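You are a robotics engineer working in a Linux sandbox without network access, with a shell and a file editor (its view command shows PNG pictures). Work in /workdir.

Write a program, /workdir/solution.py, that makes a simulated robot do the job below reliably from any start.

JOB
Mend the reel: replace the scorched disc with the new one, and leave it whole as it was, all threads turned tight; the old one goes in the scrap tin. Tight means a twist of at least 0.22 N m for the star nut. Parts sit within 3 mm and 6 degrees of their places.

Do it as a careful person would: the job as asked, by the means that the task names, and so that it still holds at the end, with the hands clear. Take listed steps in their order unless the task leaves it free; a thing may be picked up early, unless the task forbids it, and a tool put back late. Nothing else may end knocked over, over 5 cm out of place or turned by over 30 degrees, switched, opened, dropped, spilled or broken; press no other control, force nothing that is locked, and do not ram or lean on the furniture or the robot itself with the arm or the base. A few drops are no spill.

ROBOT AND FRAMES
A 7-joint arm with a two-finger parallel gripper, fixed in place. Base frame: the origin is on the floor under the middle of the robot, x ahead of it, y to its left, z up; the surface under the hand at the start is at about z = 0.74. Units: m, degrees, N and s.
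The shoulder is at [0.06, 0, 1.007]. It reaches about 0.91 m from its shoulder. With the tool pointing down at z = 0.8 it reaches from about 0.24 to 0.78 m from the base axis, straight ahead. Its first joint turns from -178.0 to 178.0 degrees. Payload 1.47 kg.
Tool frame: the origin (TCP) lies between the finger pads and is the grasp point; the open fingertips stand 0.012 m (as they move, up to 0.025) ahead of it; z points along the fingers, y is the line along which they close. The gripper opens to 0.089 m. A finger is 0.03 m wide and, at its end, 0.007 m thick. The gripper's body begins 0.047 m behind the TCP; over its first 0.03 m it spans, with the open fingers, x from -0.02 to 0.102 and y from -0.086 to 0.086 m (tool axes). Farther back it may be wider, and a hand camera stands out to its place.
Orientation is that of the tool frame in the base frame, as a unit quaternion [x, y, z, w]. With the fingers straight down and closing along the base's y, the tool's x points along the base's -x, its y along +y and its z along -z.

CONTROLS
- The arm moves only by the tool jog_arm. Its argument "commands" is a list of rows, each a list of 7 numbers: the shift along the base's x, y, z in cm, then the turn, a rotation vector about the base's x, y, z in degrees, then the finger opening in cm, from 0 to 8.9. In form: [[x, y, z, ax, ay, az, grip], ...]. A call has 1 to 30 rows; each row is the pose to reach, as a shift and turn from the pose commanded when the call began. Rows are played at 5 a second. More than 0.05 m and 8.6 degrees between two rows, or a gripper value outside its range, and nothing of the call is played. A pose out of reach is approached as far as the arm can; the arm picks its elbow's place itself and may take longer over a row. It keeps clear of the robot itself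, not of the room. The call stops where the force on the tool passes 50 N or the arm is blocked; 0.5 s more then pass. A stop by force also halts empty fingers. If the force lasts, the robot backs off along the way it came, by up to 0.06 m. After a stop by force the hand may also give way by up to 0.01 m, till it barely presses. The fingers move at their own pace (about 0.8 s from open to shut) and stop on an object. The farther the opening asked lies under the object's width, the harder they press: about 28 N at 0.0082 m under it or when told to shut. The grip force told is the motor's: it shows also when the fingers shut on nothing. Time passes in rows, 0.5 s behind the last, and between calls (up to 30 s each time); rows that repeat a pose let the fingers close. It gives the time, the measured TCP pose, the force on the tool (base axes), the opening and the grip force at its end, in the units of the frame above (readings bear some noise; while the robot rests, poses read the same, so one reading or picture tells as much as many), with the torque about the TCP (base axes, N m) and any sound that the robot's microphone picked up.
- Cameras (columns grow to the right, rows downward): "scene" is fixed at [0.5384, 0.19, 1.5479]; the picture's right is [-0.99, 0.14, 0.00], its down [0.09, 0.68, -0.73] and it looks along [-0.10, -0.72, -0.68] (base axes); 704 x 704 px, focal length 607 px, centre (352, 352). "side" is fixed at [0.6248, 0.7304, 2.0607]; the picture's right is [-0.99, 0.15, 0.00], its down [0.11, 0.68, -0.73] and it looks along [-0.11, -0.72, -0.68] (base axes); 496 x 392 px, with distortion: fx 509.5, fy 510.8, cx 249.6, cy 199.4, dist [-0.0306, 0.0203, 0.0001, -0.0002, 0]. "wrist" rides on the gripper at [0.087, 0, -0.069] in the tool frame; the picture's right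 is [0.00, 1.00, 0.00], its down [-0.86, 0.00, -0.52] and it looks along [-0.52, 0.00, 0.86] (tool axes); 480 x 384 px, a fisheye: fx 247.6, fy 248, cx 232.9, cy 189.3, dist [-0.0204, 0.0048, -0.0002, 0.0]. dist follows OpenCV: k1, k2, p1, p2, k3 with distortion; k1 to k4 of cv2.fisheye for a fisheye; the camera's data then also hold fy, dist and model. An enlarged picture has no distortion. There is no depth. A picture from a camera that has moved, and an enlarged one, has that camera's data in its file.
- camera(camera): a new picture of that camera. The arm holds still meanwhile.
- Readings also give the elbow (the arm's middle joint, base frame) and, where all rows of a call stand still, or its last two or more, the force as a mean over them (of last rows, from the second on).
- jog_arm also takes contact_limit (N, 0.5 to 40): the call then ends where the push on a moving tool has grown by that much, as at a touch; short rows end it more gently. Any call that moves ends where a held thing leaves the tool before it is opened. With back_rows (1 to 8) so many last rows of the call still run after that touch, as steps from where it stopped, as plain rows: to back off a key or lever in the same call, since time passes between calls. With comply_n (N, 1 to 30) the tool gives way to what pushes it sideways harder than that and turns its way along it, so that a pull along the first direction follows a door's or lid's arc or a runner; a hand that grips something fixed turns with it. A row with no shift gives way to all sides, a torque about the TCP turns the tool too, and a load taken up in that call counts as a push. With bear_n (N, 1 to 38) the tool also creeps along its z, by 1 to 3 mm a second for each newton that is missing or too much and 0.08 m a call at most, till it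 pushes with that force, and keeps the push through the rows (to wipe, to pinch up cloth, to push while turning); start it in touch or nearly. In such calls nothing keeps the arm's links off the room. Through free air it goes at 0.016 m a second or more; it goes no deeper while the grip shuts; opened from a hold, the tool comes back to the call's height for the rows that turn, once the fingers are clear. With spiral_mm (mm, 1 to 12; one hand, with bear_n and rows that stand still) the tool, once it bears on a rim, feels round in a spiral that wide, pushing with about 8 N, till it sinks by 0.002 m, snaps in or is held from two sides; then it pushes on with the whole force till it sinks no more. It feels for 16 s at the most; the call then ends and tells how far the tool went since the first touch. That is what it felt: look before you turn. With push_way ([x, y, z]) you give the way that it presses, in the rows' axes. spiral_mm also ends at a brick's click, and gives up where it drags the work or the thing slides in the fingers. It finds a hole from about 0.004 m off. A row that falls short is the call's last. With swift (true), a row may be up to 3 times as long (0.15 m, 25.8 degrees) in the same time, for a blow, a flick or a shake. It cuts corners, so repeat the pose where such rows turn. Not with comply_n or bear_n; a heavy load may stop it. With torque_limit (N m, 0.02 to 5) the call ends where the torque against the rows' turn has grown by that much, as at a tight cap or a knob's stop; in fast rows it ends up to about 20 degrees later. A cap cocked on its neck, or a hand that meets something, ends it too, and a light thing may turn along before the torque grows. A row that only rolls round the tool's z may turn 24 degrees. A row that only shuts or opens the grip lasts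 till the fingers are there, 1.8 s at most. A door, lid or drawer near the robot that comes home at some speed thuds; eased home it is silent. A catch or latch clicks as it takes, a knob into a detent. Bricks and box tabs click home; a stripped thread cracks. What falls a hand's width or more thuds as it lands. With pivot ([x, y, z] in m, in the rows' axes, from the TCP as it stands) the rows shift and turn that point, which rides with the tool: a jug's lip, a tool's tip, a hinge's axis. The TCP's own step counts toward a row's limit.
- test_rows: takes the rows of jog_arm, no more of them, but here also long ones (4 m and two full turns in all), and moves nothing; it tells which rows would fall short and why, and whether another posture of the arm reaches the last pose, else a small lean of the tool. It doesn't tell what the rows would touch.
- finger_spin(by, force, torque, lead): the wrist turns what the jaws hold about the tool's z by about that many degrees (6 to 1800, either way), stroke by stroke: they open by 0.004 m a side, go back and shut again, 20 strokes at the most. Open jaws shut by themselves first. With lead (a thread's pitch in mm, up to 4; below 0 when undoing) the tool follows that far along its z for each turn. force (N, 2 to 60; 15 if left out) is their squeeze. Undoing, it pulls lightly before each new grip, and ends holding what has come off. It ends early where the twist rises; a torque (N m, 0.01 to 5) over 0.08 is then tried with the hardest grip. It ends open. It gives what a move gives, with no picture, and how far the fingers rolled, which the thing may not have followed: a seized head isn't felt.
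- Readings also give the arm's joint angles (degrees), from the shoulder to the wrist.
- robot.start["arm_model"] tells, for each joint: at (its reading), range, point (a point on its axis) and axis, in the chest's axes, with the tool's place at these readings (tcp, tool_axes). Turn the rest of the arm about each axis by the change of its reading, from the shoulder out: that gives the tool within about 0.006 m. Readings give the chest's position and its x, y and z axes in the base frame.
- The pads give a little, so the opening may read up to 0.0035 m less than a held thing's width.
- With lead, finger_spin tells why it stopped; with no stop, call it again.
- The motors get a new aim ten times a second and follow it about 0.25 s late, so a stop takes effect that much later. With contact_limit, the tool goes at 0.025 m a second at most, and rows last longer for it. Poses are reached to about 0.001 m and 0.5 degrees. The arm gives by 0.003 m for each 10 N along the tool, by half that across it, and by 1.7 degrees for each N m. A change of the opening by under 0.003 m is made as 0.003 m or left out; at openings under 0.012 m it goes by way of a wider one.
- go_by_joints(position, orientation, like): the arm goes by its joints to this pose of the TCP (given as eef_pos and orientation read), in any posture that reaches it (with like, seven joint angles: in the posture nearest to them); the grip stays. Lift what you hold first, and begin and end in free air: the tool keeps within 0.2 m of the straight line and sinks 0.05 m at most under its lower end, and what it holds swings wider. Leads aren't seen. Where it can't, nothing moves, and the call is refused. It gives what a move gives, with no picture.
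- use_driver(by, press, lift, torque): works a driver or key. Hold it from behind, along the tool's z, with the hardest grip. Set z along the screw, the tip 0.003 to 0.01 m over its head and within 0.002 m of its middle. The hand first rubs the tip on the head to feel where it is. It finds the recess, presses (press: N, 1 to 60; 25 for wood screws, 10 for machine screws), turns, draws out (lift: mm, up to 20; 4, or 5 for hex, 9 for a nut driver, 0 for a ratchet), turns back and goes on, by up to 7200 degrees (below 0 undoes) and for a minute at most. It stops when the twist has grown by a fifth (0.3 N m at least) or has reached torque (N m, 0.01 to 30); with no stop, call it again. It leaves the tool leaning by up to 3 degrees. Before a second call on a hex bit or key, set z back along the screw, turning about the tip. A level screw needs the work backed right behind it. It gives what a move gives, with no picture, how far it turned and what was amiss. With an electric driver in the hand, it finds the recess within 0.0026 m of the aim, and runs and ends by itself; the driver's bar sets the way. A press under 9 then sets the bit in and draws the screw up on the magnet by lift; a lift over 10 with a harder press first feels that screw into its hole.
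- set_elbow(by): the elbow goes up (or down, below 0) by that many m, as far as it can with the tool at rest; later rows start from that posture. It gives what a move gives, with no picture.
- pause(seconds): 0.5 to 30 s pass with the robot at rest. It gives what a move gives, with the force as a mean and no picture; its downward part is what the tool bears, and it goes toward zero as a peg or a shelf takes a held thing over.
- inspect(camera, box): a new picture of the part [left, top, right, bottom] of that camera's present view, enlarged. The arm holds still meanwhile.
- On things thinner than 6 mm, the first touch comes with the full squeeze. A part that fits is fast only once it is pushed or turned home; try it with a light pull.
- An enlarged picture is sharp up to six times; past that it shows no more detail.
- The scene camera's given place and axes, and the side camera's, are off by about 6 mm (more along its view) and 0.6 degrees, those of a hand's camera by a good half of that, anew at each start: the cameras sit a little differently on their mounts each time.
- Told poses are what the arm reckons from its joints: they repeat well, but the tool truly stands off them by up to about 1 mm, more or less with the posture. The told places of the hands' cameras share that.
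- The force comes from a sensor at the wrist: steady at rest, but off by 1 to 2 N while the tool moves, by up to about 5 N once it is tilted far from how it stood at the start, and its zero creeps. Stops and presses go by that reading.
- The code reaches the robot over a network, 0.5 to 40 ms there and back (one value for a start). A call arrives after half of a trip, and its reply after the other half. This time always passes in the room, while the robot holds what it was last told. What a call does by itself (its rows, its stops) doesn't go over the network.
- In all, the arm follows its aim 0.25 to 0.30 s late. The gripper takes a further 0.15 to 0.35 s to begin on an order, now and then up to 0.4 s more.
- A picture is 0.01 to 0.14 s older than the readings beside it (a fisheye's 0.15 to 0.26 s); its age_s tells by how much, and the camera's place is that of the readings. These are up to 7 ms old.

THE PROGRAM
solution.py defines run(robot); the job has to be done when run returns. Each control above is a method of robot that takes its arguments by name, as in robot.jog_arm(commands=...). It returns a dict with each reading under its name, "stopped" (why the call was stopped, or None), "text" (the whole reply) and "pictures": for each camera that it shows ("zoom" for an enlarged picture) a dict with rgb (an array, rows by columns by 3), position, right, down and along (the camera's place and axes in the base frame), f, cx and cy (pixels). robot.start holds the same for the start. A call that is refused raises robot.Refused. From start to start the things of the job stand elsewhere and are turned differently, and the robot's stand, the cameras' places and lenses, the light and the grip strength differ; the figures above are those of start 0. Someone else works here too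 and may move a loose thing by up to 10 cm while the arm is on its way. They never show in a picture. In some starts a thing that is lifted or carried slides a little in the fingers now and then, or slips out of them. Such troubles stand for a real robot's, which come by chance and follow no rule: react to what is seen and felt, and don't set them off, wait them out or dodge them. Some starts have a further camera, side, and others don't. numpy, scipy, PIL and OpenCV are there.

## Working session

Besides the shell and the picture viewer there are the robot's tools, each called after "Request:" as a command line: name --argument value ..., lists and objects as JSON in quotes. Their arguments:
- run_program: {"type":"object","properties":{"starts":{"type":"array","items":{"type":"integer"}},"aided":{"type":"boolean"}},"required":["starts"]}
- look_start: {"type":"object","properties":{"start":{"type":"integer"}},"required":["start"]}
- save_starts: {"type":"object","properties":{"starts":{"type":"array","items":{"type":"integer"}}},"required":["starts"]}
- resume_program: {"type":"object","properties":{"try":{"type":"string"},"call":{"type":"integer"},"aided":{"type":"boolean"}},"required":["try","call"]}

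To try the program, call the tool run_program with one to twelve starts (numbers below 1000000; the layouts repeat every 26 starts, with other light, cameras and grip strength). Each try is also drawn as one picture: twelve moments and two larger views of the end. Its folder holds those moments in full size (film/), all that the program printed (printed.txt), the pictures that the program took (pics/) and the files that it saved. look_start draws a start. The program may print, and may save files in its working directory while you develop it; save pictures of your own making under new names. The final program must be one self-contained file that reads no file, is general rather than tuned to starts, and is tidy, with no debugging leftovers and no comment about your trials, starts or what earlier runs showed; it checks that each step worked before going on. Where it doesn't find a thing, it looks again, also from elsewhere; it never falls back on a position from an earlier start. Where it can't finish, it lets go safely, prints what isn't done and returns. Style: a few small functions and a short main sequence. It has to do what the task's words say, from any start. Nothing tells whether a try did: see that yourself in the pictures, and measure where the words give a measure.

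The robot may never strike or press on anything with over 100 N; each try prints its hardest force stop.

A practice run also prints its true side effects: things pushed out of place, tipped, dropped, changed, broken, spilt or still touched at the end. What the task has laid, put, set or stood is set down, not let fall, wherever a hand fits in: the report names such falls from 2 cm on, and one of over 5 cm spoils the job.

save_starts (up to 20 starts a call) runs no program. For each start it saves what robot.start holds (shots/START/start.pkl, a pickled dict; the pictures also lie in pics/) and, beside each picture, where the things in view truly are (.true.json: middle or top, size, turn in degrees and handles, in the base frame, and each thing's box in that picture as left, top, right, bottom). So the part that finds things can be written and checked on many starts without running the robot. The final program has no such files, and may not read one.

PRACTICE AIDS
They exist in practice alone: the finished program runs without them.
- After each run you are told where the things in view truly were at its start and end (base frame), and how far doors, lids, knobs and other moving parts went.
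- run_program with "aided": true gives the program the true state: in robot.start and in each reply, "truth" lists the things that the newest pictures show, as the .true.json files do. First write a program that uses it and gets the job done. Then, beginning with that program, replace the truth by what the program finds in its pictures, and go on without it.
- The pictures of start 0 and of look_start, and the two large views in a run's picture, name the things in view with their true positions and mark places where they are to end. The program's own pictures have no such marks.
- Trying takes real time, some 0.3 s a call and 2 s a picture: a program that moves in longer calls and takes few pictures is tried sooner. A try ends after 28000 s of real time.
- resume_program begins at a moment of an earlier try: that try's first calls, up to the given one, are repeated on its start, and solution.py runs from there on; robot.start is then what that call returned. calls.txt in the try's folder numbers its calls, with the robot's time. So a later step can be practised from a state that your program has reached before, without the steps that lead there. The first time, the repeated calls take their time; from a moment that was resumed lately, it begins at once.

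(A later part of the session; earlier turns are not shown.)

Request:
run_program --starts '[0,3,4,5,6,7,8,9]' --aided true

```text
start 0: the program ran to its end; ended at 509 s after 325 calls; force stops 0; side effects: none; picture: runs/015_start0/film.png
truly, at the start (base frame, m): new disc middle [0.414, -0.455, 0.745], turned 172.0 degrees; reel spool middle [0.538, -0.396, 0.802], turned -135.0 degrees; thrust collar middle [0.538, -0.396, 0.823], turned -135.0 degrees; spring pack middle [0.538, -0.396, 0.834], turned -135.0 degrees; star nut middle [0.538, -0.396, 0.849], turned -135.0 degrees; scrap top [0.457, -0.653, 0.744], turned -98.0 degrees
truly, at the end (base frame, m): new disc middle [0.537, -0.395, 0.786], turned -169.0 degrees; reel spool middle [0.538, -0.396, 0.802], turned -135.0 degrees; thrust collar middle [0.538, -0.395, 0.823], turned -135.0 degrees; spring pack middle [0.538, -0.396, 0.834], turned -134.0 degrees; star nut middle [0.538, -0.396, 0.849], turned -25.0 degrees; scorched disc middle [0.458, -0.655, 0.749], turned -36.0 degrees; scrap top [0.457, -0.653, 0.744], turned -98.0 degrees; leaflet middle [0.798, -0.544, 0.873], turned -133.0 degrees; scrap tin middle [0.457, -0.653, 0.751], turned -98.0 degrees
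[-0.04, -0.16, 0.63] Tz 0.18 o 0.0393  
308 t492 pause {'seconds': 0.5} p [ 538.2 -395.3  867. ] yaw 44.4 j7 -80.7 F [-0.1, -0.19, 0.71] Tz 0.1 o 0.0393  
   > twist () -> 0.1650
309 t493 jog_arm {'rows': 1, 'last': [0.0, -0.0, -0.0, -0.0, 0.0, -4.0, 2.9]} p [ 538.3 -395.3  867. ] yaw 41.0 j7 -77.6 F [-1.0, -0.3, 0.0] Tz 0.59 o 0.0393  
310 t494 pause {'seconds': 0.5} p [ 538.3 -395.3  867.1] yaw 40.5 j7 -77.1 F [-0.12, -0.68, -0.04] Tz 0.27 o 0.0393  
311 t495 pause {'seconds': 0.5} p [ 538.2 -395.3  867.1] yaw 40.3 j7 -77.0 F [-0.23, -0.59, -0.04] Tz 0.13 o 0.0393  
312 t496 pause {'seconds': 0.5} p [ 538.2 -395.3  867.1] yaw 40.2 j7 -76.9 F [-0.24, -0.38, -0.02] Tz 0.12 o 0.0393  
313 t497 pause {'seconds': 0.5} p [ 538.3 -395.3  867.1] yaw 40.2 j7 -76.9 F [-0.34, -0.22, 0.21] Tz 0.22 o 0.0393  
   > twist () -> 0.1850
314 t497 jog_arm {'rows': 1, 'last': [0.0, -0.0, -0.0, -0.0, -0.0, -4.0, 2.9]} p [ 538.3 -395.3  867.1] yaw 37.3 j7 -74.1 F [-1.4, -0.1, 0.3] Tz 0.64 o 0.0393  
315 t498 pause {'seconds': 0.5} p [ 538.3 -395.3  867. ] yaw 36.7 j7 -73.6 F [-0.6, -0.72, 0.23] Tz 0.3 o 0.0393  
316 t499 pause {'seconds': 0.5} p [ 538.3 -395.3  867. ] yaw 36.5 j7 -73.4 F [-0.32, -0.52, 0.33] Tz 0.19 o 0.0393  
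317 t500 pause {'seconds': 0.5} p [ 538.3 -395.3  867. ] yaw 36.5 j7 -73.3 F [-0.38, -0.41, 0.22] Tz 0.08 o 0.0393  
318 t501 pause {'seconds': 0.5} p [ 538.3 -395.3  867. ] yaw 36.4 j7 -73.3 F [-0.5, -0.46, 0.16] Tz 0.15 o 0.0393  
   > twist () -> 0.1800
319 t502 jog_arm {'rows': 1, 'last': [-0.0, -0.0, -0.0, -0.0, 0.0, -4.0, 2.9]} p [ 538.4 -395.3  867. ] yaw 33.4 j7 -70.4 F [-0.5, -0.7, 0.5] Tz 0.75 o 0.0396  
320 t503 pause {'seconds': 0.5} p [ 538.4 -395.3  867. ] yaw 32.7 j7 -69.8 F [-0.32, -0.46, 0.35] Tz 0.32 o 0.0396  
321 t504 pause {'seconds': 0.5} p [ 538.4 -395.3  867.1] yaw 32.5 j7 -69.7 F [-0.13, -0.38, 0.34] Tz 0.3 o 0.0396  
322 t505 pause {'seconds': 0.5} p [ 538.4 -395.3  867.2] yaw 32.4 j7 -69.6 F [-0.12, -0.39, 0.35] Tz 0.33 o 0.0396  
323 t506 pause {'seconds': 0.5} p [ 538.4 -395.3  867.2] yaw 32.4 j7 -69.6 F [-0.09, -0.44, 0.38] Tz 0.35 o 0.0396  
   > twist () -> 0.3250
324 t507 jog_arm {'rows': 1, 'last': [0.0, 0.0, 0.0, -0.0, 0.0, -0.0, 5.5]} p [ 538.7 -395.3  868.2] yaw 31.9 j7 -69.1 F [-0.38, -0.33, -0.44] Tz 0.01 o 0.0551  
   > shift_part (star nut,screw_on) -> None
325 t509 jog_arm {'rows': 3, 'last': [0.0, 0.0, 10.0, 0.0, 0.0, -0.0, 8.9]} p [ 538.  -395.2  967.8] yaw 31.9 j7 -69.7 F [-0.6, -0.6, 0.2] Tz 0.01 o 0.0888

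start 3: the program ran to its end; ended at 503 s after 332 calls; force stops 0; side effects: none; picture: runs/015_start3/film.png
truly, at the start (base frame, m): new disc middle [0.638, 0.117, 0.745], turned -14.0 degrees; reel spool middle [0.66, 0.3, 0.802], turned -90.0 degrees; thrust collar middle [0.66, 0.3, 0.823], turned -90.0 degrees; spring pack middle [0.66, 0.3, 0.834], turned -90.0 degrees; star nut middle [0.66, 0.3, 0.849], turned -90.0 degrees; scrap top [0.764, 0.028, 0.744], turned -123.0 degrees
truly, at the end (base frame, m): new disc middle [0.66, 0.3, 0.786], turned -13.0 degrees; reel spool middle [0.66, 0.3, 0.802], turned -90.0 degrees; thrust collar middle [0.66, 0.3, 0.823], turned -90.0 degrees; spring pack middle [0.66, 0.3, 0.834], turned -110.0 degrees; star nut middle [0.66, 0.3, 0.849], turned 42.0 degrees; scorched disc middle [0.764, 0.023, 0.749], turned -50.0 degrees; scrap top [0.764, 0.028, 0.744], turned -123.0 degrees; leaflet middle [0.931, 0.355, 0.873], turned -106.0 degrees; scrap tin middle [0.764, 0.028, 0.751], turned -123.0 degrees
2 j7 -79.7 F [-0.11, -0.34, 0.24] Tz 0.07 o 0.0386  
   > twist () -> 0.1125
315 t484 jog_arm {'rows': 1, 'last': [0.0, 0.0, -0.0, -0.0, 0.0, -4.0, 2.9]} p [660.4 299.9 866.8] yaw 110.7 j7 -76.3 F [0.6, 0.9, 0.2] Tz 0.27 o 0.0394  
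316 t485 jog_arm {'rows': 1, 'last': [0.0, 0.0, -0.0, -0.0, 0.0, -4.0, 2.9]} p [660.4 299.9 866.8] yaw 107.0 j7 -72.9 F [1.6, 0.8, -0.3] Tz 0.47 o 0.0394  
317 t486 pause {'seconds': 0.5} p [660.4 299.8 866.8] yaw 106.6 j7 -72.5 F [0.22, -0.44, -0.09] Tz 0.19 o 0.0394  
318 t487 pause {'seconds': 0.5} p [660.4 299.8 866.8] yaw 106.5 j7 -72.4 F [-0.05, -0.55, -0.2] Tz 0.12 o 0.0394  
319 t488 pause {'seconds': 0.5} p [660.4 299.8 866.8] yaw 106.4 j7 -72.3 F [-0.42, -0.56, -0.33] Tz 0.07 o 0.0394  
320 t489 pause {'seconds': 0.5} p [660.4 299.8 866.8] yaw 106.4 j7 -72.3 F [-0.35, -0.64, -0.53] Tz 0.09 o 0.0394  
   > twist () -> 0.1175
321 t490 jog_arm {'rows': 1, 'last': [0.0, 0.0, -0.0, -0.0, -0.0, -4.0, 2.9]} p [660.4 299.8 866.8] yaw 103.3 j7 -69.4 F [-1.4, -2.3, 0.1] Tz 0.65 o 0.0394  
322 t491 pause {'seconds': 0.5} p [660.4 299.8 866.8] yaw 102.8 j7 -69.0 F [-0.01, -1.02, -0.35] Tz 0.44 o 0.0394  
323 t492 pause {'seconds': 0.5} p [660.4 299.8 866.8] yaw 102.6 j7 -68.8 F [-0.28, -0.91, -0.27] Tz 0.25 o 0.0394  
324 t493 pause {'seconds': 0.5} p [660.4 299.8 866.8] yaw 102.6 j7 -68.7 F [-0.43, -0.9, -0.29] Tz 0.15 o 0.0394  
325 t494 pause {'seconds': 0.5} p [660.4 299.8 866.8] yaw 102.6 j7 -68.7 F [-0.5, -0.86, -0.25] Tz 0.24 o 0.0394  
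   > twist () -> 0.2700
326 t496 jog_arm {'rows': 1, 'last': [0.0, 0.0, -0.0, 0.0, 0.0, -4.0, 2.9]} p [660.3 300.2 866.8] yaw 98.8 j7 -65.2 F [0.2, 1.4, -0.8] Tz 0.38 o 0.0398  
327 t497 pause {'seconds': 0.5} p [660.3 300.2 866.9] yaw 98.6 j7 -65.1 F [0.34, 2.38, -1.78] Tz 0.34 o 0.0398  
328 t498 pause {'seconds': 0.5} p [660.4 300.1 867. ] yaw 98.5 j7 -65.1 F [0.03, 2.74, -1.94] Tz 0.32 o 0.0398  
329 t499 pause {'seconds': 0.5} p [660.4 300.1 867.1] yaw 98.5 j7 -65.1 F [-0.13, 2.88, -1.89] Tz 0.3 o 0.0398  
330 t500 pause {'seconds': 0.5} p [660.4 300.1 867.2] yaw 98.5 j7 -65.1 F [-0.26, 2.95, -1.74] Tz 0.31 o 0.0398  
   > twist () -> 0.3175
331 t502 jog_arm {'rows': 1, 'last': [0.0, 0.0, 0.0, 0.0, 0.0, 0.0, 5.5]} p [660.2 300.7 866.4] yaw 98.0 j7 -64.3 F [-0.08, 0.32, -1.6] Tz 0.01 o 0.055  
   > shift_part (star nut,screw_on) -> None
332 t503 jog_arm {'rows': 3, 'last': [0.0, 0.0, 10.0, 0.0, 0.0, 0.0, 8.9]} p [659.9 300.2 967.4] yaw 98.0 j7 -65.9 F [-0.4, -0.8, 0.9] Tz 0.0 o 0.0889

start 4: the program ran to its end; ended at 508 s after 332 calls; force stops 0; side effects: none; picture: runs/015_start4/film.png
truly, at the start (base frame, m): new disc middle [0.664, 0.108, 0.745], turned 79.0 degrees; reel spool middle [0.66, 0.25, 0.802], turned -90.0 degrees; thrust collar middle [0.66, 0.25, 0.823], turned -90.0 degrees; spring pack middle [0.66, 0.25, 0.834], turned -90.0 degrees; star nut middle [0.66, 0.25, 0.849], turned -90.0 degrees; scrap top [0.665, -0.085, 0.744], turned -115.0 degrees
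truly, at the end (base frame, m): new disc middle [0.66, 0.25, 0.786], turned 79.0 degrees; reel spool middle [0.66, 0.25, 0.802], turned -90.0 degrees; thrust collar middle [0.661, 0.25, 0.823], turned -110.0 degrees; spring pack middle [0.66, 0.25, 0.834], turned -90.0 degrees; star nut middle [0.66, 0.25, 0.849], turned 40.0 degrees; scorched disc middle [0.667, -0.082, 0.749], turned -70.0 degrees; scrap top [0.665, -0.085, 0.744], turned -115.0 degrees; leaflet middle [0.892, 0.255, 0.873], turned -87.0 degrees; scrap tin middle [0.665, -0.085, 0.751], turned -115.0 degrees
9.  867.8] yaw 114.9 j7 -87.5 F [-1.0, -2.0, 1.8] Tz 0.3 o 0.0391  
315 t490 jog_arm {'rows': 1, 'last': [0.0, -0.0, -0.0, -0.0, -0.0, -4.0, 2.9]} p [660.4 249.  867.7] yaw 110.8 j7 -83.8 F [-0.6, -1.2, 1.3] Tz 0.36 o 0.0391  
316 t491 jog_arm {'rows': 1, 'last': [0.0, -0.0, -0.0, -0.0, 0.0, -4.0, 2.9]} p [660.3 249.  867.7] yaw 106.8 j7 -80.1 F [-1.1, -1.6, 1.1] Tz 0.45 o 0.0389  
317 t492 pause {'seconds': 0.5} p [660.4 248.9 867.6] yaw 106.4 j7 -79.7 F [-0.13, -0.58, 0.67] Tz 0.2 o 0.0389  
318 t493 pause {'seconds': 0.5} p [660.3 249.1 867.1] yaw 106.3 j7 -79.6 F [0.08, -0.35, 0.64] Tz 0.23 o 0.0391  
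319 t494 pause {'seconds': 0.5} p [660.3 249.1 867. ] yaw 106.3 j7 -79.5 F [-0.21, -0.41, 0.69] Tz -0.05 o 0.0391  
320 t495 pause {'seconds': 0.5} p [660.2 249.1 866.9] yaw 106.3 j7 -79.5 F [-0.26, -0.41, 0.57] Tz 0.0 o 0.0391  
   > twist () -> 0.0950
321 t496 jog_arm {'rows': 1, 'last': [0.0, -0.0, -0.0, -0.0, -0.0, -4.0, 2.9]} p [660.2 249.1 866.8] yaw 103.2 j7 -76.7 F [1.9, 0.2, 0.4] Tz 0.53 o 0.0391  
322 t497 pause {'seconds': 0.5} p [660.2 249.1 866.7] yaw 102.7 j7 -76.2 F [0.4, -0.24, 0.49] Tz 0.24 o 0.0391  
323 t498 pause {'seconds': 0.5} p [660.2 249.  866.6] yaw 102.5 j7 -76.0 F [0.16, -0.06, 0.58] Tz 0.3 o 0.0391  
324 t499 pause {'seconds': 0.5} p [660.2 249.  866.6] yaw 102.5 j7 -76.0 F [-0.18, -0.33, 0.63] Tz 0.19 o 0.0391  
325 t500 pause {'seconds': 0.5} p [660.2 249.  866.6] yaw 102.5 j7 -75.9 F [-0.12, -0.63, 0.43] Tz 0.05 o 0.0391  
   > twist () -> 0.1950
326 t501 jog_arm {'rows': 1, 'last': [0.0, -0.0, -0.0, -0.0, -0.0, -4.0, 2.9]} p [660.3 248.8 866.8] yaw 99.5 j7 -73.1 F [-2.6, -2.5, 0.2] Tz 0.54 o 0.0391  
327 t502 pause {'seconds': 0.5} p [660.3 248.7 866.8] yaw 99.0 j7 -72.7 F [-3.04, -2.42, 0.15] Tz 0.42 o 0.0391  
328 t503 pause {'seconds': 0.5} p [660.4 248.7 866.8] yaw 98.8 j7 -72.6 F [-3.53, -2.58, 0.33] Tz 0.33 o 0.0391  
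329 t504 pause {'seconds': 0.5} p [660.4 248.7 866.8] yaw 98.8 j7 -72.5 F [-3.52, -2.46, 0.53] Tz 0.27 o 0.0391  
330 t505 pause {'seconds': 0.5} p [660.4 248.7 866.8] yaw 98.8 j7 -72.5 F [-3.43, -2.38, 0.41] Tz 0.19 o 0.0391  
   > twist () -> 0.3025
331 t506 jog_arm {'rows': 1, 'last': [0.0, 0.0, 0.0, 0.0, 0.0, -0.0, 5.5]} p [660.5 249.2 868.1] yaw 98.2 j7 -72.0 F [-1.26, -1.22, -0.58] Tz -0.01 o 0.0552  
   > shift_part (star nut,screw_on) -> None
332 t508 jog_arm {'rows': 3, 'last': [0.0, 0.0, 10.0, 0.0, 0.0, -0.0, 8.9]} p [660.6 248.9 968.7] yaw 98.2 j7 -72.6 F [0.0, -0.4, 0.8] Tz -0.01 o 0.0888

start 5: the program ran to its end; ended at 521 s after 333 calls; force stops 0; side effects: none; picture: runs/015_start5/film.png
truly, at the start (base frame, m): new disc middle [0.706, 0.015, 0.745], turned 112.0 degrees; reel spool middle [0.66, 0.2, 0.802], turned -90.0 degrees; thrust collar middle [0.66, 0.2, 0.823], turned -90.0 degrees; spring pack middle [0.66, 0.2, 0.834], turned -90.0 degrees; star nut middle [0.66, 0.2, 0.849], turned -90.0 degrees; scrap top [0.712, -0.13, 0.744], turned -55.0 degrees
truly, at the end (base frame, m): new disc middle [0.66, 0.201, 0.786], turned 42.0 degrees; reel spool middle [0.66, 0.2, 0.802], turned -90.0 degrees; thrust collar middle [0.66, 0.2, 0.823], turned -89.0 degrees; spring pack middle [0.66, 0.2, 0.834], turned 140.0 degrees; star nut middle [0.66, 0.2, 0.849], turned 37.0 degrees; scorched disc middle [0.709, -0.129, 0.749], turned 10.0 degrees; scrap top [0.712, -0.13, 0.744], turned -55.0 degrees; leaflet middle [0.913, 0.285, 0.873], turned -80.0 degrees; scrap tin middle [0.712, -0.13, 0.751], turned -55.0 degrees
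F [0.41, -0.73, 0.25] Tz 0.1 o 0.0389  
   > twist () -> 0.1100
316 t504 jog_arm {'rows': 1, 'last': [-0.0, 0.0, -0.0, -0.0, -0.0, -4.0, 2.9]} p [660.8 199.  867.3] yaw 108.0 j7 -84.3 F [-0.6, -1.0, 0.6] Tz 0.34 o 0.0389  
317 t505 jog_arm {'rows': 1, 'last': [0.0, 0.0, -0.0, 0.0, -0.0, -4.0, 2.9]} p [660.7 199.  867.3] yaw 104.1 j7 -80.7 F [1.9, -0.7, -0.3] Tz 0.46 o 0.0393  
318 t506 pause {'seconds': 0.5} p [660.7 199.  867.2] yaw 103.6 j7 -80.3 F [0.6, -0.92, -0.25] Tz 0.19 o 0.0393  
319 t507 pause {'seconds': 0.5} p [660.7 199.  867.2] yaw 103.5 j7 -80.2 F [0.52, -0.74, -0.4] Tz 0.16 o 0.0393  
320 t508 pause {'seconds': 0.5} p [660.7 199.  867.3] yaw 103.5 j7 -80.2 F [0.24, -0.74, -0.23] Tz 0.18 o 0.0393  
321 t509 pause {'seconds': 0.5} p [660.7 199.  867.3] yaw 103.5 j7 -80.2 F [-0.04, -0.97, -0.27] Tz 0.15 o 0.0393  
   > twist () -> 0.1700
322 t510 jog_arm {'rows': 1, 'last': [0.0, 0.0, -0.0, 0.0, -0.0, -4.0, 2.9]} p [660.6 199.  867.2] yaw 100.3 j7 -77.2 F [-1.4, -2.2, -0.2] Tz 0.55 o 0.0393  
323 t511 pause {'seconds': 0.5} p [660.7 198.9 867.2] yaw 99.7 j7 -76.7 F [-1.71, -2.06, -0.08] Tz 0.31 o 0.0393  
324 t512 pause {'seconds': 0.5} p [660.7 198.9 867.2] yaw 99.7 j7 -76.5 F [-2.92, -2.67, -0.27] Tz 0.2 o 0.0393  
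325 t513 pause {'seconds': 0.5} p [660.7 198.9 867.2] yaw 99.5 j7 -76.5 F [-3.15, -2.81, -0.23] Tz 0.25 o 0.0393  
326 t514 pause {'seconds': 0.5} p [660.7 198.9 867.2] yaw 99.5 j7 -76.4 F [-3.29, -2.86, -0.13] Tz 0.2 o 0.0393  
   > twist () -> 0.2400
327 t515 jog_arm {'rows': 1, 'last': [0.0, 0.0, -0.0, -0.0, -0.0, -4.0, 2.9]} p [660.6 198.9 867.2] yaw 96.3 j7 -73.6 F [-3.4, -3.2, -0.1] Tz 0.62 o 0.0393  
328 t516 pause {'seconds': 0.5} p [660.6 198.9 867.2] yaw 95.8 j7 -73.2 F [-3.27, -3.03, -0.09] Tz 0.37 o 0.0393  
329 t517 pause {'seconds': 0.5} p [660.6 198.8 867.2] yaw 95.8 j7 -73.1 F [-3.42, -3.12, -0.12] Tz 0.36 o 0.0393  
330 t518 pause {'seconds': 0.5} p [660.6 198.8 867.2] yaw 95.7 j7 -73.0 F [-3.44, -3.18, -0.16] Tz 0.35 o 0.0393  
331 t519 pause {'seconds': 0.5} p [660.6 198.9 867.2] yaw 95.7 j7 -73.0 F [-3.37, -3.29, -0.27] Tz 0.16 o 0.0393  
   > twist () -> 0.3100
332 t520 jog_arm {'rows': 1, 'last': [0.0, 0.0, 0.0, 0.0, 0.0, 0.0, 5.5]} p [660.9 199.5 867.8] yaw 95.2 j7 -72.2 F [-0.94, -1.35, -1.04] Tz 0.02 o 0.0551  
   > shift_part (star nut,screw_on) -> None
333 t521 jog_arm {'rows': 3, 'last': [0.0, 0.0, 10.0, 0.0, 0.0, 0.0, 8.9]} p [659.9 199.5 967.6] yaw 95.2 j7 -73.0 F [0.3, -0.7, -0.5] Tz 0.01 o 0.0888

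start 6: the program ran to its end; ended at 504 s after 330 calls; force stops 0; side effects: none; picture: runs/015_start6/film.png
truly, at the start (base frame, m): new disc middle [0.61, -0.404, 0.745], turned -170.0 degrees; reel spool middle [0.714, -0.219, 0.802], turned -135.0 degrees; thrust collar middle [0.714, -0.219, 0.823], turned -135.0 degrees; spring pack middle [0.714, -0.219, 0.834], turned -135.0 degrees; star nut middle [0.714, -0.219, 0.849], turned -135.0 degrees; scrap top [0.493, -0.306, 0.744], turned 14.0 degrees; scrap tin middle [0.493, -0.306, 0.751], turned 14.0 degrees
truly, at the end (base frame, m): new disc middle [0.714, -0.219, 0.786], turned 123.0 degrees; reel spool middle [0.715, -0.218, 0.802], turned -135.0 degrees; thrust collar middle [0.715, -0.219, 0.823], turned -145.0 degrees; spring pack middle [0.715, -0.219, 0.834], turned -134.0 degrees; star nut middle [0.714, -0.219, 0.849], turned -2.0 degrees; scorched disc middle [0.497, -0.302, 0.749], turned -115.0 degrees; scrap top [0.493, -0.306, 0.744], turned 14.0 degrees; scrap tin middle [0.493, -0.306, 0.751], turned 14.0 degrees; leaflet middle [0.941, -0.454, 0.873], turned -119.0 degrees
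.4 j7 -82.5 F [-0.14, 0.01, 0.25] Tz 0.09 o 0.0391  
313 t487 pause {'seconds': 0.5} p [ 714.8 -219.4  868.7] yaw 67.4 j7 -82.5 F [-0.11, 0.05, 0.22] Tz 0.08 o 0.0391  
   > twist () -> 0.1150
314 t488 jog_arm {'rows': 1, 'last': [-0.0, -0.0, -0.0, 0.0, 0.0, -4.0, 2.9]} p [ 714.8 -219.4  868.7] yaw 64.3 j7 -79.6 F [-1.3, 0.5, 0.0] Tz 0.47 o 0.0391  
315 t489 pause {'seconds': 0.5} p [ 714.8 -219.4  868.7] yaw 63.9 j7 -79.2 F [-0.17, -0.12, 0.39] Tz 0.3 o 0.0391  
316 t490 pause {'seconds': 0.5} p [ 714.8 -219.4  868.6] yaw 63.8 j7 -79.0 F [-0.13, -0.03, 0.39] Tz 0.26 o 0.0391  
317 t491 pause {'seconds': 0.5} p [ 714.8 -219.4  868.6] yaw 63.6 j7 -78.9 F [-0.08, 0.09, 0.38] Tz 0.23 o 0.0391  
318 t492 pause {'seconds': 0.5} p [ 714.8 -219.5  868.6] yaw 63.6 j7 -78.9 F [0.01, 0.16, 0.4] Tz 0.21 o 0.0391  
   > twist () -> 0.2500
319 t492 jog_arm {'rows': 1, 'last': [-0.0, -0.0, -0.0, 0.0, -0.0, -4.0, 2.9]} p [ 714.8 -219.4  868.5] yaw 60.4 j7 -75.9 F [-0.6, 0.3, 0.0] Tz 0.47 o 0.0391  
320 t493 pause {'seconds': 0.5} p [ 714.8 -219.5  868.4] yaw 59.9 j7 -75.4 F [0.02, -0.19, 0.39] Tz 0.47 o 0.0391  
321 t494 pause {'seconds': 0.5} p [ 714.8 -219.5  868.4] yaw 59.7 j7 -75.2 F [0.18, -0.14, 0.36] Tz 0.15 o 0.0391  
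322 t496 pause {'seconds': 0.5} p [ 714.8 -219.5  868.4] yaw 59.6 j7 -75.2 F [0.07, -0.05, 0.29] Tz 0.18 o 0.0391  
323 t496 pause {'seconds': 0.5} p [ 714.4 -219.6  868.2] yaw 59.6 j7 -75.1 F [-0.1, -0.02, 0.29] Tz 0.27 o 0.0391  
   > twist () -> 0.2675
324 t497 jog_arm {'rows': 1, 'last': [-0.0, -0.0, -0.0, 0.0, 0.0, -4.0, 2.9]} p [ 714.4 -219.5  868.2] yaw 56.6 j7 -72.3 F [-1.1, -0.4, -0.3] Tz 0.68 o 0.0396  
325 t498 pause {'seconds': 0.5} p [ 714.4 -219.5  868.1] yaw 55.9 j7 -71.7 F [0.11, -0.47, 0.05] Tz 0.38 o 0.0396  
326 t499 pause {'seconds': 0.5} p [ 714.4 -219.5  868. ] yaw 55.8 j7 -71.5 F [0.24, -0.28, 0.07] Tz 0.27 o 0.0396  
327 t500 pause {'seconds': 0.5} p [ 714.4 -219.5  867.9] yaw 55.7 j7 -71.5 F [0.13, -0.17, -0.01] Tz 0.29 o 0.0396  
328 t501 pause {'seconds': 0.5} p [ 714.4 -219.5  867.8] yaw 55.7 j7 -71.4 F [0.74, -0.45, -0.33] Tz 0.18 o 0.0396  
   > twist () -> 0.2800
329 t502 jog_arm {'rows': 1, 'last': [0.0, 0.0, 0.0, 0.0, 0.0, 0.0, 5.5]} p [ 714.8 -219.5  869.1] yaw 55.2 j7 -71.0 F [0.13, -0.08, -1.49] Tz 0.01 o 0.0552  
   > shift_part (star nut,screw_on) -> None
330 t504 jog_arm {'rows': 3, 'last': [-0.57, 0.19, 10.0, 0.0, 0.0, 0.0, 8.9]} p [ 709.3 -217.5  967.4] yaw 55.2 j7 -71.7 F [0.3, 0.0, -1.0] Tz 0.01 o 0.0888

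start 7: the program ran to its end; ended at 398 s after 284 calls; force stops 0; side effects: none; picture: runs/015_start7/film.png
truly, at the start (base frame, m): new disc middle [0.597, 0.091, 0.745], turned -71.0 degrees; reel spool middle [0.66, 0.3, 0.802], turned -90.0 degrees; thrust collar middle [0.66, 0.3, 0.823], turned -90.0 degrees; spring pack middle [0.66, 0.3, 0.834], turned -90.0 degrees; star nut middle [0.66, 0.3, 0.849], turned -90.0 degrees; scrap top [0.722, 0.026, 0.744], turned -96.0 degrees
truly, at the end (base frame, m): brass ratchet middle [0.66, 0.3, 0.776], turned -90.0 degrees; new disc middle [0.66, 0.3, 0.786], turned -71.0 degrees; reel spool middle [0.554, 0.479, 0.768], turned -91.0 degrees; thrust collar middle [0.522, 0.198, 0.745], turned -89.0 degrees; spring pack middle [0.643, 0.15, 0.747], turned -90.0 degrees; star nut middle [0.51, 0.298, 0.748], turned 91.0 degrees
 F [0.1, 0.1, -0.3] Tz 0.0 o 0.0476  
275 t386 jog_arm {'contact_limit': 4, 'rows': 7, 'last': [0.0, 0.0, -3.0, 0.0, 0.0, 0.0, 4.8]} p [554.4 489.9 818.7] yaw 89.5 j7 -38.5 F [0.0, -0.1, -0.2] Tz 0.0 o 0.0476  
276 t387 jog_arm {'rows': 2, 'last': [0.0, 0.0, 0.0, 0.0, 0.0, 0.0, 2.2]} p [554.4 489.9 818.8] yaw 89.5 j7 -38.5 F [0.1, -0.01, -0.23] Tz -0.01 o 0.0217  
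277 t389 jog_arm {'rows': 1, 'last': [0.0, 0.0, 0.0, 0.0, 0.0, 0.0, 4.8]} p [554.4 489.9 818.8] yaw 89.5 j7 -38.5 F [0.13, -0.01, -0.23] Tz -0.01 o 0.0476  
the fingers missed the spool; trying again
278 t390 jog_arm {'rows': 2, 'last': [0.0, 0.0, 4.49, 0.0, 0.0, 0.0, 5.2]} p [554.5 489.8 863.4] yaw 89.5 j7 -39.1 F [0.1, -0.1, -0.4] Tz -0.01 o 0.0514  
279 t391 pause {'seconds': 0.5} p [554.5 489.8 863.2] yaw 89.5 j7 -39.1 F [0.14, 0.01, -0.45] Tz -0.01 o 0.0514  
280 inspect {'camera': 'wrist', 'box': [131, 98, 334, 274]}
   > match (spool,[0.554  0.4902 0.8038],0.0500) -> Pose([554.8 493.3 803.8] ypr=[0. 0. 0.] s=0.57)
   > refine (spool,Pose([554.8 493.3 803.8] ypr=[0. 0. 0.] s=0.57)) -> Pose([555.4 493.5 803.8] ypr=[ 0.  0. -0.] s=0.29)
   > knob_line ([0.5554 0.4935 0.8038]) -> 91.1723
   > look (spool,Pose([554.  490.2 803.8] ypr=[89.3  0.   0. ] s=0.28)) -> Pose([555.4 493.5 803.8] ypr=[91.2  0.   0. ] s=0.29)
   > find (spool) -> Pose([555.4 493.5 803.8] ypr=[91.2  0.   0. ] s=0.29)
281 t393 jog_arm {'rows': 1, 'last': [0.14, 0.33, -1.49, 0.0, 0.0, 1.85, 4.8]} p [555.7 493.3 848.5] yaw 91.2 j7 -40.5 F [0.1, -0.1, -0.1] Tz 0.0 o 0.0476  
282 t395 jog_arm {'contact_limit': 4, 'rows': 7, 'last': [0.0, 0.0, -3.0, 0.0, 0.0, 0.0, 4.8]} p [555.1 493.4 818.2] yaw 91.2 j7 -40.1 F [0.0, 0.0, -0.4] Tz -0.01 o 0.0476  
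283 t396 jog_arm {'rows': 2, 'last': [0.0, 0.0, 0.0, 0.0, 0.0, 0.0, 2.2]} p [555.1 493.5 818.4] yaw 91.2 j7 -40.1 F [0.1, 0.02, -0.3] Tz -0.01 o 0.0217  
284 t398 jog_arm {'rows': 1, 'last': [0.0, 0.0, 0.0, 0.0, 0.0, 0.0, 4.8]} p [555.1 493.5 818.4] yaw 91.2 j7 -40.1 F [0.07, 0.02, -0.28] Tz 0.0 o 0.0476  
the fingers missed the spool; trying again
Traceback (most recent call last):
  File "solution.py", line 770, in run
    _run(_Proxy(robot))
    ~~~~^^^^^^^^^^^^^^^
  File "solution.py", line 719, in run
    shift_part(arm, bench, part, fit)
    ~~~~~~~~~~^^^^^^^^^^^^^^^^^^^^^^^
  File "solution.py", line 740, in g
    r = f(*a, **k)
  File "solution.py", line 707, in shift_part
    raise Trouble(f"the {part.name} could not be moved")
<run_path>.Trouble: the spool could not be moved

start 8: the program ran to its end; ended at 503 s after 337 calls; force stops 0; side effects: none; picture: runs/015_start8/film.png
truly, at the start (base frame, m): new disc middle [0.564, 0.013, 0.745], turned -113.0 degrees; reel spool middle [0.66, 0.2, 0.802], turned -90.0 degrees; thrust collar middle [0.66, 0.2, 0.823], turned -90.0 degrees; spring pack middle [0.66, 0.2, 0.834], turned -90.0 degrees; star nut middle [0.66, 0.2, 0.849], turned -90.0 degrees; scrap top [0.682, -0.024, 0.744], turned -64.0 degrees; scrap tin middle [0.682, -0.024, 0.751], turned -64.0 degrees
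truly, at the end (base frame, m): new disc middle [0.66, 0.2, 0.786], turned -144.0 degrees; reel spool middle [0.66, 0.2, 0.802], turned -90.0 degrees; thrust collar middle [0.66, 0.2, 0.823], turned -110.0 degrees; spring pack middle [0.66, 0.2, 0.834], turned -90.0 degrees; star nut middle [0.66, 0.2, 0.849], turned 92.0 degrees; scorched disc middle [0.684, -0.023, 0.749], turned 30.0 degrees; scrap top [0.682, -0.024, 0.744], turned -64.0 degrees; scrap tin middle [0.682, -0.024, 0.751], turned -64.0 degrees; leaflet middle [0.987, 0.206, 0.873], turned -107.0 degrees
5} p [660.6 199.3 867.1] yaw 100.3 j7 -74.8 F [-0.2, -0.12, -2.36] Tz 0.2 o 0.0391  
320 t485 pause {'seconds': 0.5} p [660.6 199.2 867.1] yaw 100.3 j7 -74.8 F [-0.32, -0.38, -2.66] Tz 0.18 o 0.0391  
   > twist () -> 0.1600
321 t486 jog_arm {'rows': 1, 'last': [-0.0, -0.0, -0.0, -0.0, 0.0, -4.0, 2.9]} p [660.6 199.3 867.1] yaw 97.1 j7 -71.9 F [0.8, -0.3, -3.3] Tz 0.53 o 0.0391  
322 t487 pause {'seconds': 0.5} p [660.6 199.3 867.1] yaw 96.6 j7 -71.5 F [-0.68, -0.7, -2.58] Tz 0.41 o 0.0391  
323 t488 pause {'seconds': 0.5} p [660.6 199.3 867.1] yaw 96.5 j7 -71.3 F [-0.62, -0.38, -2.83] Tz 0.23 o 0.0391  
324 t489 pause {'seconds': 0.5} p [660.6 199.3 867.1] yaw 96.5 j7 -71.3 F [-0.95, -0.47, -2.75] Tz 0.12 o 0.0391  
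325 t490 pause {'seconds': 0.5} p [660.6 199.3 867.1] yaw 96.5 j7 -71.3 F [-0.82, -0.32, -2.52] Tz 0.28 o 0.0391  
   > twist () -> 0.2600
326 t491 jog_arm {'rows': 1, 'last': [-0.0, -0.0, -0.0, 0.0, -0.0, -4.0, 2.9]} p [660.6 199.3 867.1] yaw 93.5 j7 -68.5 F [-2.0, -1.2, -1.9] Tz 0.73 o 0.0391  
327 t492 pause {'seconds': 0.5} p [660.6 199.3 867. ] yaw 92.8 j7 -67.8 F [-0.84, -0.59, -2.75] Tz 0.35 o 0.0391  
328 t493 pause {'seconds': 0.5} p [660.6 199.3 867. ] yaw 92.6 j7 -67.6 F [-0.97, -0.37, -2.66] Tz 0.3 o 0.0397  
329 t494 pause {'seconds': 0.5} p [660.6 199.3 867. ] yaw 92.5 j7 -67.6 F [-1.2, -0.47, -2.74] Tz 0.3 o 0.0397  
330 t495 pause {'seconds': 0.5} p [660.6 199.3 867. ] yaw 92.5 j7 -67.5 F [-0.93, -0.41, -2.7] Tz 0.16 o 0.0397  
   > twist () -> 0.2775
331 t496 jog_arm {'rows': 1, 'last': [-0.0, -0.0, -0.0, 0.0, -0.0, -4.0, 2.9]} p [660.5 199.  867. ] yaw 89.1 j7 -64.3 F [-1.0, -1.1, -2.3] Tz 0.6 o 0.0397  
332 t496 pause {'seconds': 0.5} p [660.5 199.1 867.1] yaw 88.7 j7 -63.9 F [-1.0, -1.01, -2.32] Tz 0.42 o 0.0397  
333 t498 pause {'seconds': 0.5} p [660.5 199.1 867.1] yaw 88.5 j7 -63.8 F [-1.13, -1.08, -2.21] Tz 0.44 o 0.0397  
334 t498 pause {'seconds': 0.5} p [660.5 199.1 867.2] yaw 88.5 j7 -63.7 F [-1.25, -1.13, -2.05] Tz 0.4 o 0.0397  
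335 t500 pause {'seconds': 0.5} p [660.5 199.1 867.2] yaw 88.5 j7 -63.7 F [-1.28, -1.13, -1.96] Tz 0.36 o 0.0397  
   > twist () -> 0.4050
336 t501 jog_arm {'rows': 1, 'last': [0.0, 0.0, 0.0, 0.0, 0.0, 0.0, 5.5]} p [660.6 199.1 867.4] yaw 88.1 j7 -63.2 F [-0.7, -0.38, -1.62] Tz 0.03 o 0.0545  
   > shift_part (star nut,screw_on) -> None
337 t503 jog_arm {'rows': 3, 'last': [0.0, 0.0, 10.0, 0.0, -0.0, 0.0, 8.9]} p [660.1 199.8 968.5] yaw 88.1 j7 -64.4 F [-0.7, -0.2, 0.0] Tz 0.02 o 0.0884

start 9: the program ran to its end; ended at 491 s after 325 calls; force stops 0; side effects: none; picture: runs/015_start9/film.png
truly, at the start (base frame, m): new disc middle [0.449, -0.453, 0.745], turned 146.0 degrees; reel spool middle [0.608, -0.325, 0.802], turned -135.0 degrees; thrust collar middle [0.608, -0.325, 0.823], turned -135.0 degrees; spring pack middle [0.608, -0.325, 0.834], turned -135.0 degrees; star nut middle [0.608, -0.325, 0.849], turned -135.0 degrees; scrap top [0.429, -0.624, 0.744], turned -130.0 degrees; scrap tin middle [0.429, -0.624, 0.751], turned -130.0 degrees
truly, at the end (base frame, m): new disc middle [0.608, -0.325, 0.786], turned 146.0 degrees; reel spool middle [0.609, -0.325, 0.802], turned -135.0 degrees; thrust collar middle [0.609, -0.325, 0.823], turned -135.0 degrees; spring pack middle [0.608, -0.325, 0.834], turned -136.0 degrees; star nut middle [0.608, -0.325, 0.849], turned -20.0 degrees; scorched disc middle [0.43, -0.624, 0.749], turned -35.0 degrees; scrap top [0.429, -0.624, 0.744], turned -130.0 degrees; leaflet middle [0.865, -0.575, 0.873], turned -127.0 degrees; scrap tin middle [0.429, -0.624, 0.751], turned -130.0 degrees
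 -1.37, -0.61] Tz 0.11 o 0.0392  
308 t472 pause {'seconds': 0.5} p [ 608.1 -325.2  867.8] yaw 49.7 j7 -78.5 F [-0.52, -1.27, -0.55] Tz 0.1 o 0.0392  
   > twist () -> 0.1625
309 t473 jog_arm {'rows': 1, 'last': [0.0, 0.0, -0.0, 0.0, 0.0, -4.0, 2.9]} p [ 608.  -325.2  867.7] yaw 46.4 j7 -75.4 F [2.0, -3.2, -6.0] Tz 0.41 o 0.0392  
310 t474 pause {'seconds': 0.5} p [ 608.  -325.2  867.6] yaw 46.2 j7 -75.1 F [0.08, -1.63, -5.29] Tz 0.27 o 0.0392  
311 t475 pause {'seconds': 0.5} p [ 608.  -325.2  867.5] yaw 46.1 j7 -75.0 F [-0.21, -1.43, -6.03] Tz 0.2 o 0.0392  
312 t476 pause {'seconds': 0.5} p [ 608.  -325.2  867.3] yaw 46.1 j7 -75.0 F [-0.48, -1.17, -6.14] Tz 0.19 o 0.0392  
313 t477 pause {'seconds': 0.5} p [ 607.8 -325.2  867.2] yaw 45.9 j7 -75.0 F [-0.54, -1.11, -6.26] Tz 0.09 o 0.0392  
   > twist () -> 0.1875
314 t478 jog_arm {'rows': 1, 'last': [0.0, 0.0, -0.0, -0.0, 0.0, -4.0, 2.9]} p [ 607.8 -325.2  867.2] yaw 42.6 j7 -71.9 F [-1.8, -1.2, -5.4] Tz 0.64 o 0.0392  
315 t479 pause {'seconds': 0.5} p [ 607.8 -325.2  867. ] yaw 42.2 j7 -71.5 F [-1.06, -1.27, -6.33] Tz 0.33 o 0.0392  
316 t480 pause {'seconds': 0.5} p [ 607.8 -325.2  866.9] yaw 41.9 j7 -71.4 F [-0.95, -1.05, -6.57] Tz 0.16 o 0.0392  
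317 t481 pause {'seconds': 0.5} p [ 607.8 -325.2  866.9] yaw 41.8 j7 -71.3 F [-0.93, -1.01, -6.76] Tz 0.09 o 0.0392  
318 t482 pause {'seconds': 0.5} p [ 607.8 -325.2  866.8] yaw 41.8 j7 -71.2 F [-0.93, -1.03, -6.98] Tz 0.09 o 0.0392  
   > twist () -> 0.1675
319 t483 jog_arm {'rows': 1, 'last': [0.0, 0.0, -0.0, 0.0, -0.0, -4.0, 2.9]} p [ 607.8 -325.1  866.7] yaw 39.0 j7 -68.5 F [-1.8, -0.7, -7.4] Tz 0.72 o 0.0392  
320 t484 pause {'seconds': 0.5} p [ 607.8 -325.2  866.7] yaw 38.4 j7 -68.0 F [-0.52, -1.41, -8.53] Tz 0.59 o 0.0396  
321 t485 pause {'seconds': 0.5} p [ 607.8 -325.2  866.7] yaw 38.2 j7 -67.8 F [-0.53, -1.13, -8.94] Tz 0.42 o 0.0396  
322 t486 pause {'seconds': 0.5} p [ 607.8 -325.2  866.7] yaw 38.2 j7 -67.7 F [-0.75, -1.06, -9.18] Tz 0.08 o 0.0396  
323 t487 pause {'seconds': 0.5} p [ 607.8 -325.2  866.7] yaw 38.1 j7 -67.7 F [-0.82, -0.94, -9.12] Tz 0.3 o 0.0396  
   > twist () -> 0.3475
324 t490 jog_arm {'rows': 1, 'last': [0.0, 0.0, 0.0, 0.0, 0.0, 0.0, 5.5]} p [ 607.8 -325.1  865.7] yaw 37.8 j7 -67.4 F [-0.94, -0.87, -1.77] Tz 0.01 o 0.0553  
   > shift_part (star nut,screw_on) -> None
325 t491 jog_arm {'rows': 3, 'last': [0.0, 0.0, 10.0, 0.0, 0.0, 0.0, 8.9]} p [ 607.5 -325.1  968.6] yaw 37.8 j7 -67.7 F [-0.7, -0.8, -0.8] Tz 0.01 o 0.0887
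```

```bash
cd /workdir; ls; ls runs | tail -20; cat build.sh show.sh; wc -l src/*
```

```text
build.sh
dev
mont.py
pics
runs
shots
show.sh
solution.py
src
start0
004_start2
005_start2
006_start2
007_start2
008_start2
009_start2
010_start2
011_start2
012_start2
013_start0
013_start1
014_start1
015_start0
015_start3
015_start4
015_start5
015_start6
015_start7
015_start8
015_start9
#!/bin/bash
cd /workdir; cat src/a_head.py src/b_vision.py src/c_arm.py src/d_job.py > solution.py
[ "$1" = dev ] && cat src/z_dev.py >> solution.py
python3 -c "import solution"
#!/bin/bash
# show.sh run : compact log
sed -e "s/stopped in row \([0-9]*\): the force on the tool changed.*/CONTACT row \1/; s/stopped in row \([0-9]*\): the torque grew.*/TORQUE row \1/; s/jog_arm //; s/'//g; s/ypr=//g; s/-0\.0,/0,/g; s/ 0\.0,/ 0,/g; s/\[0\.0,/[0,/g; s/{seconds: 0.5} //" $1/printed.txt | cut -c1-${2:-230}
   78 src/a_head.py
  157 src/b_vision.py
  128 src/c_arm.py
  358 src/d_job.py
   54 src/z_dev.py
  775 total
```

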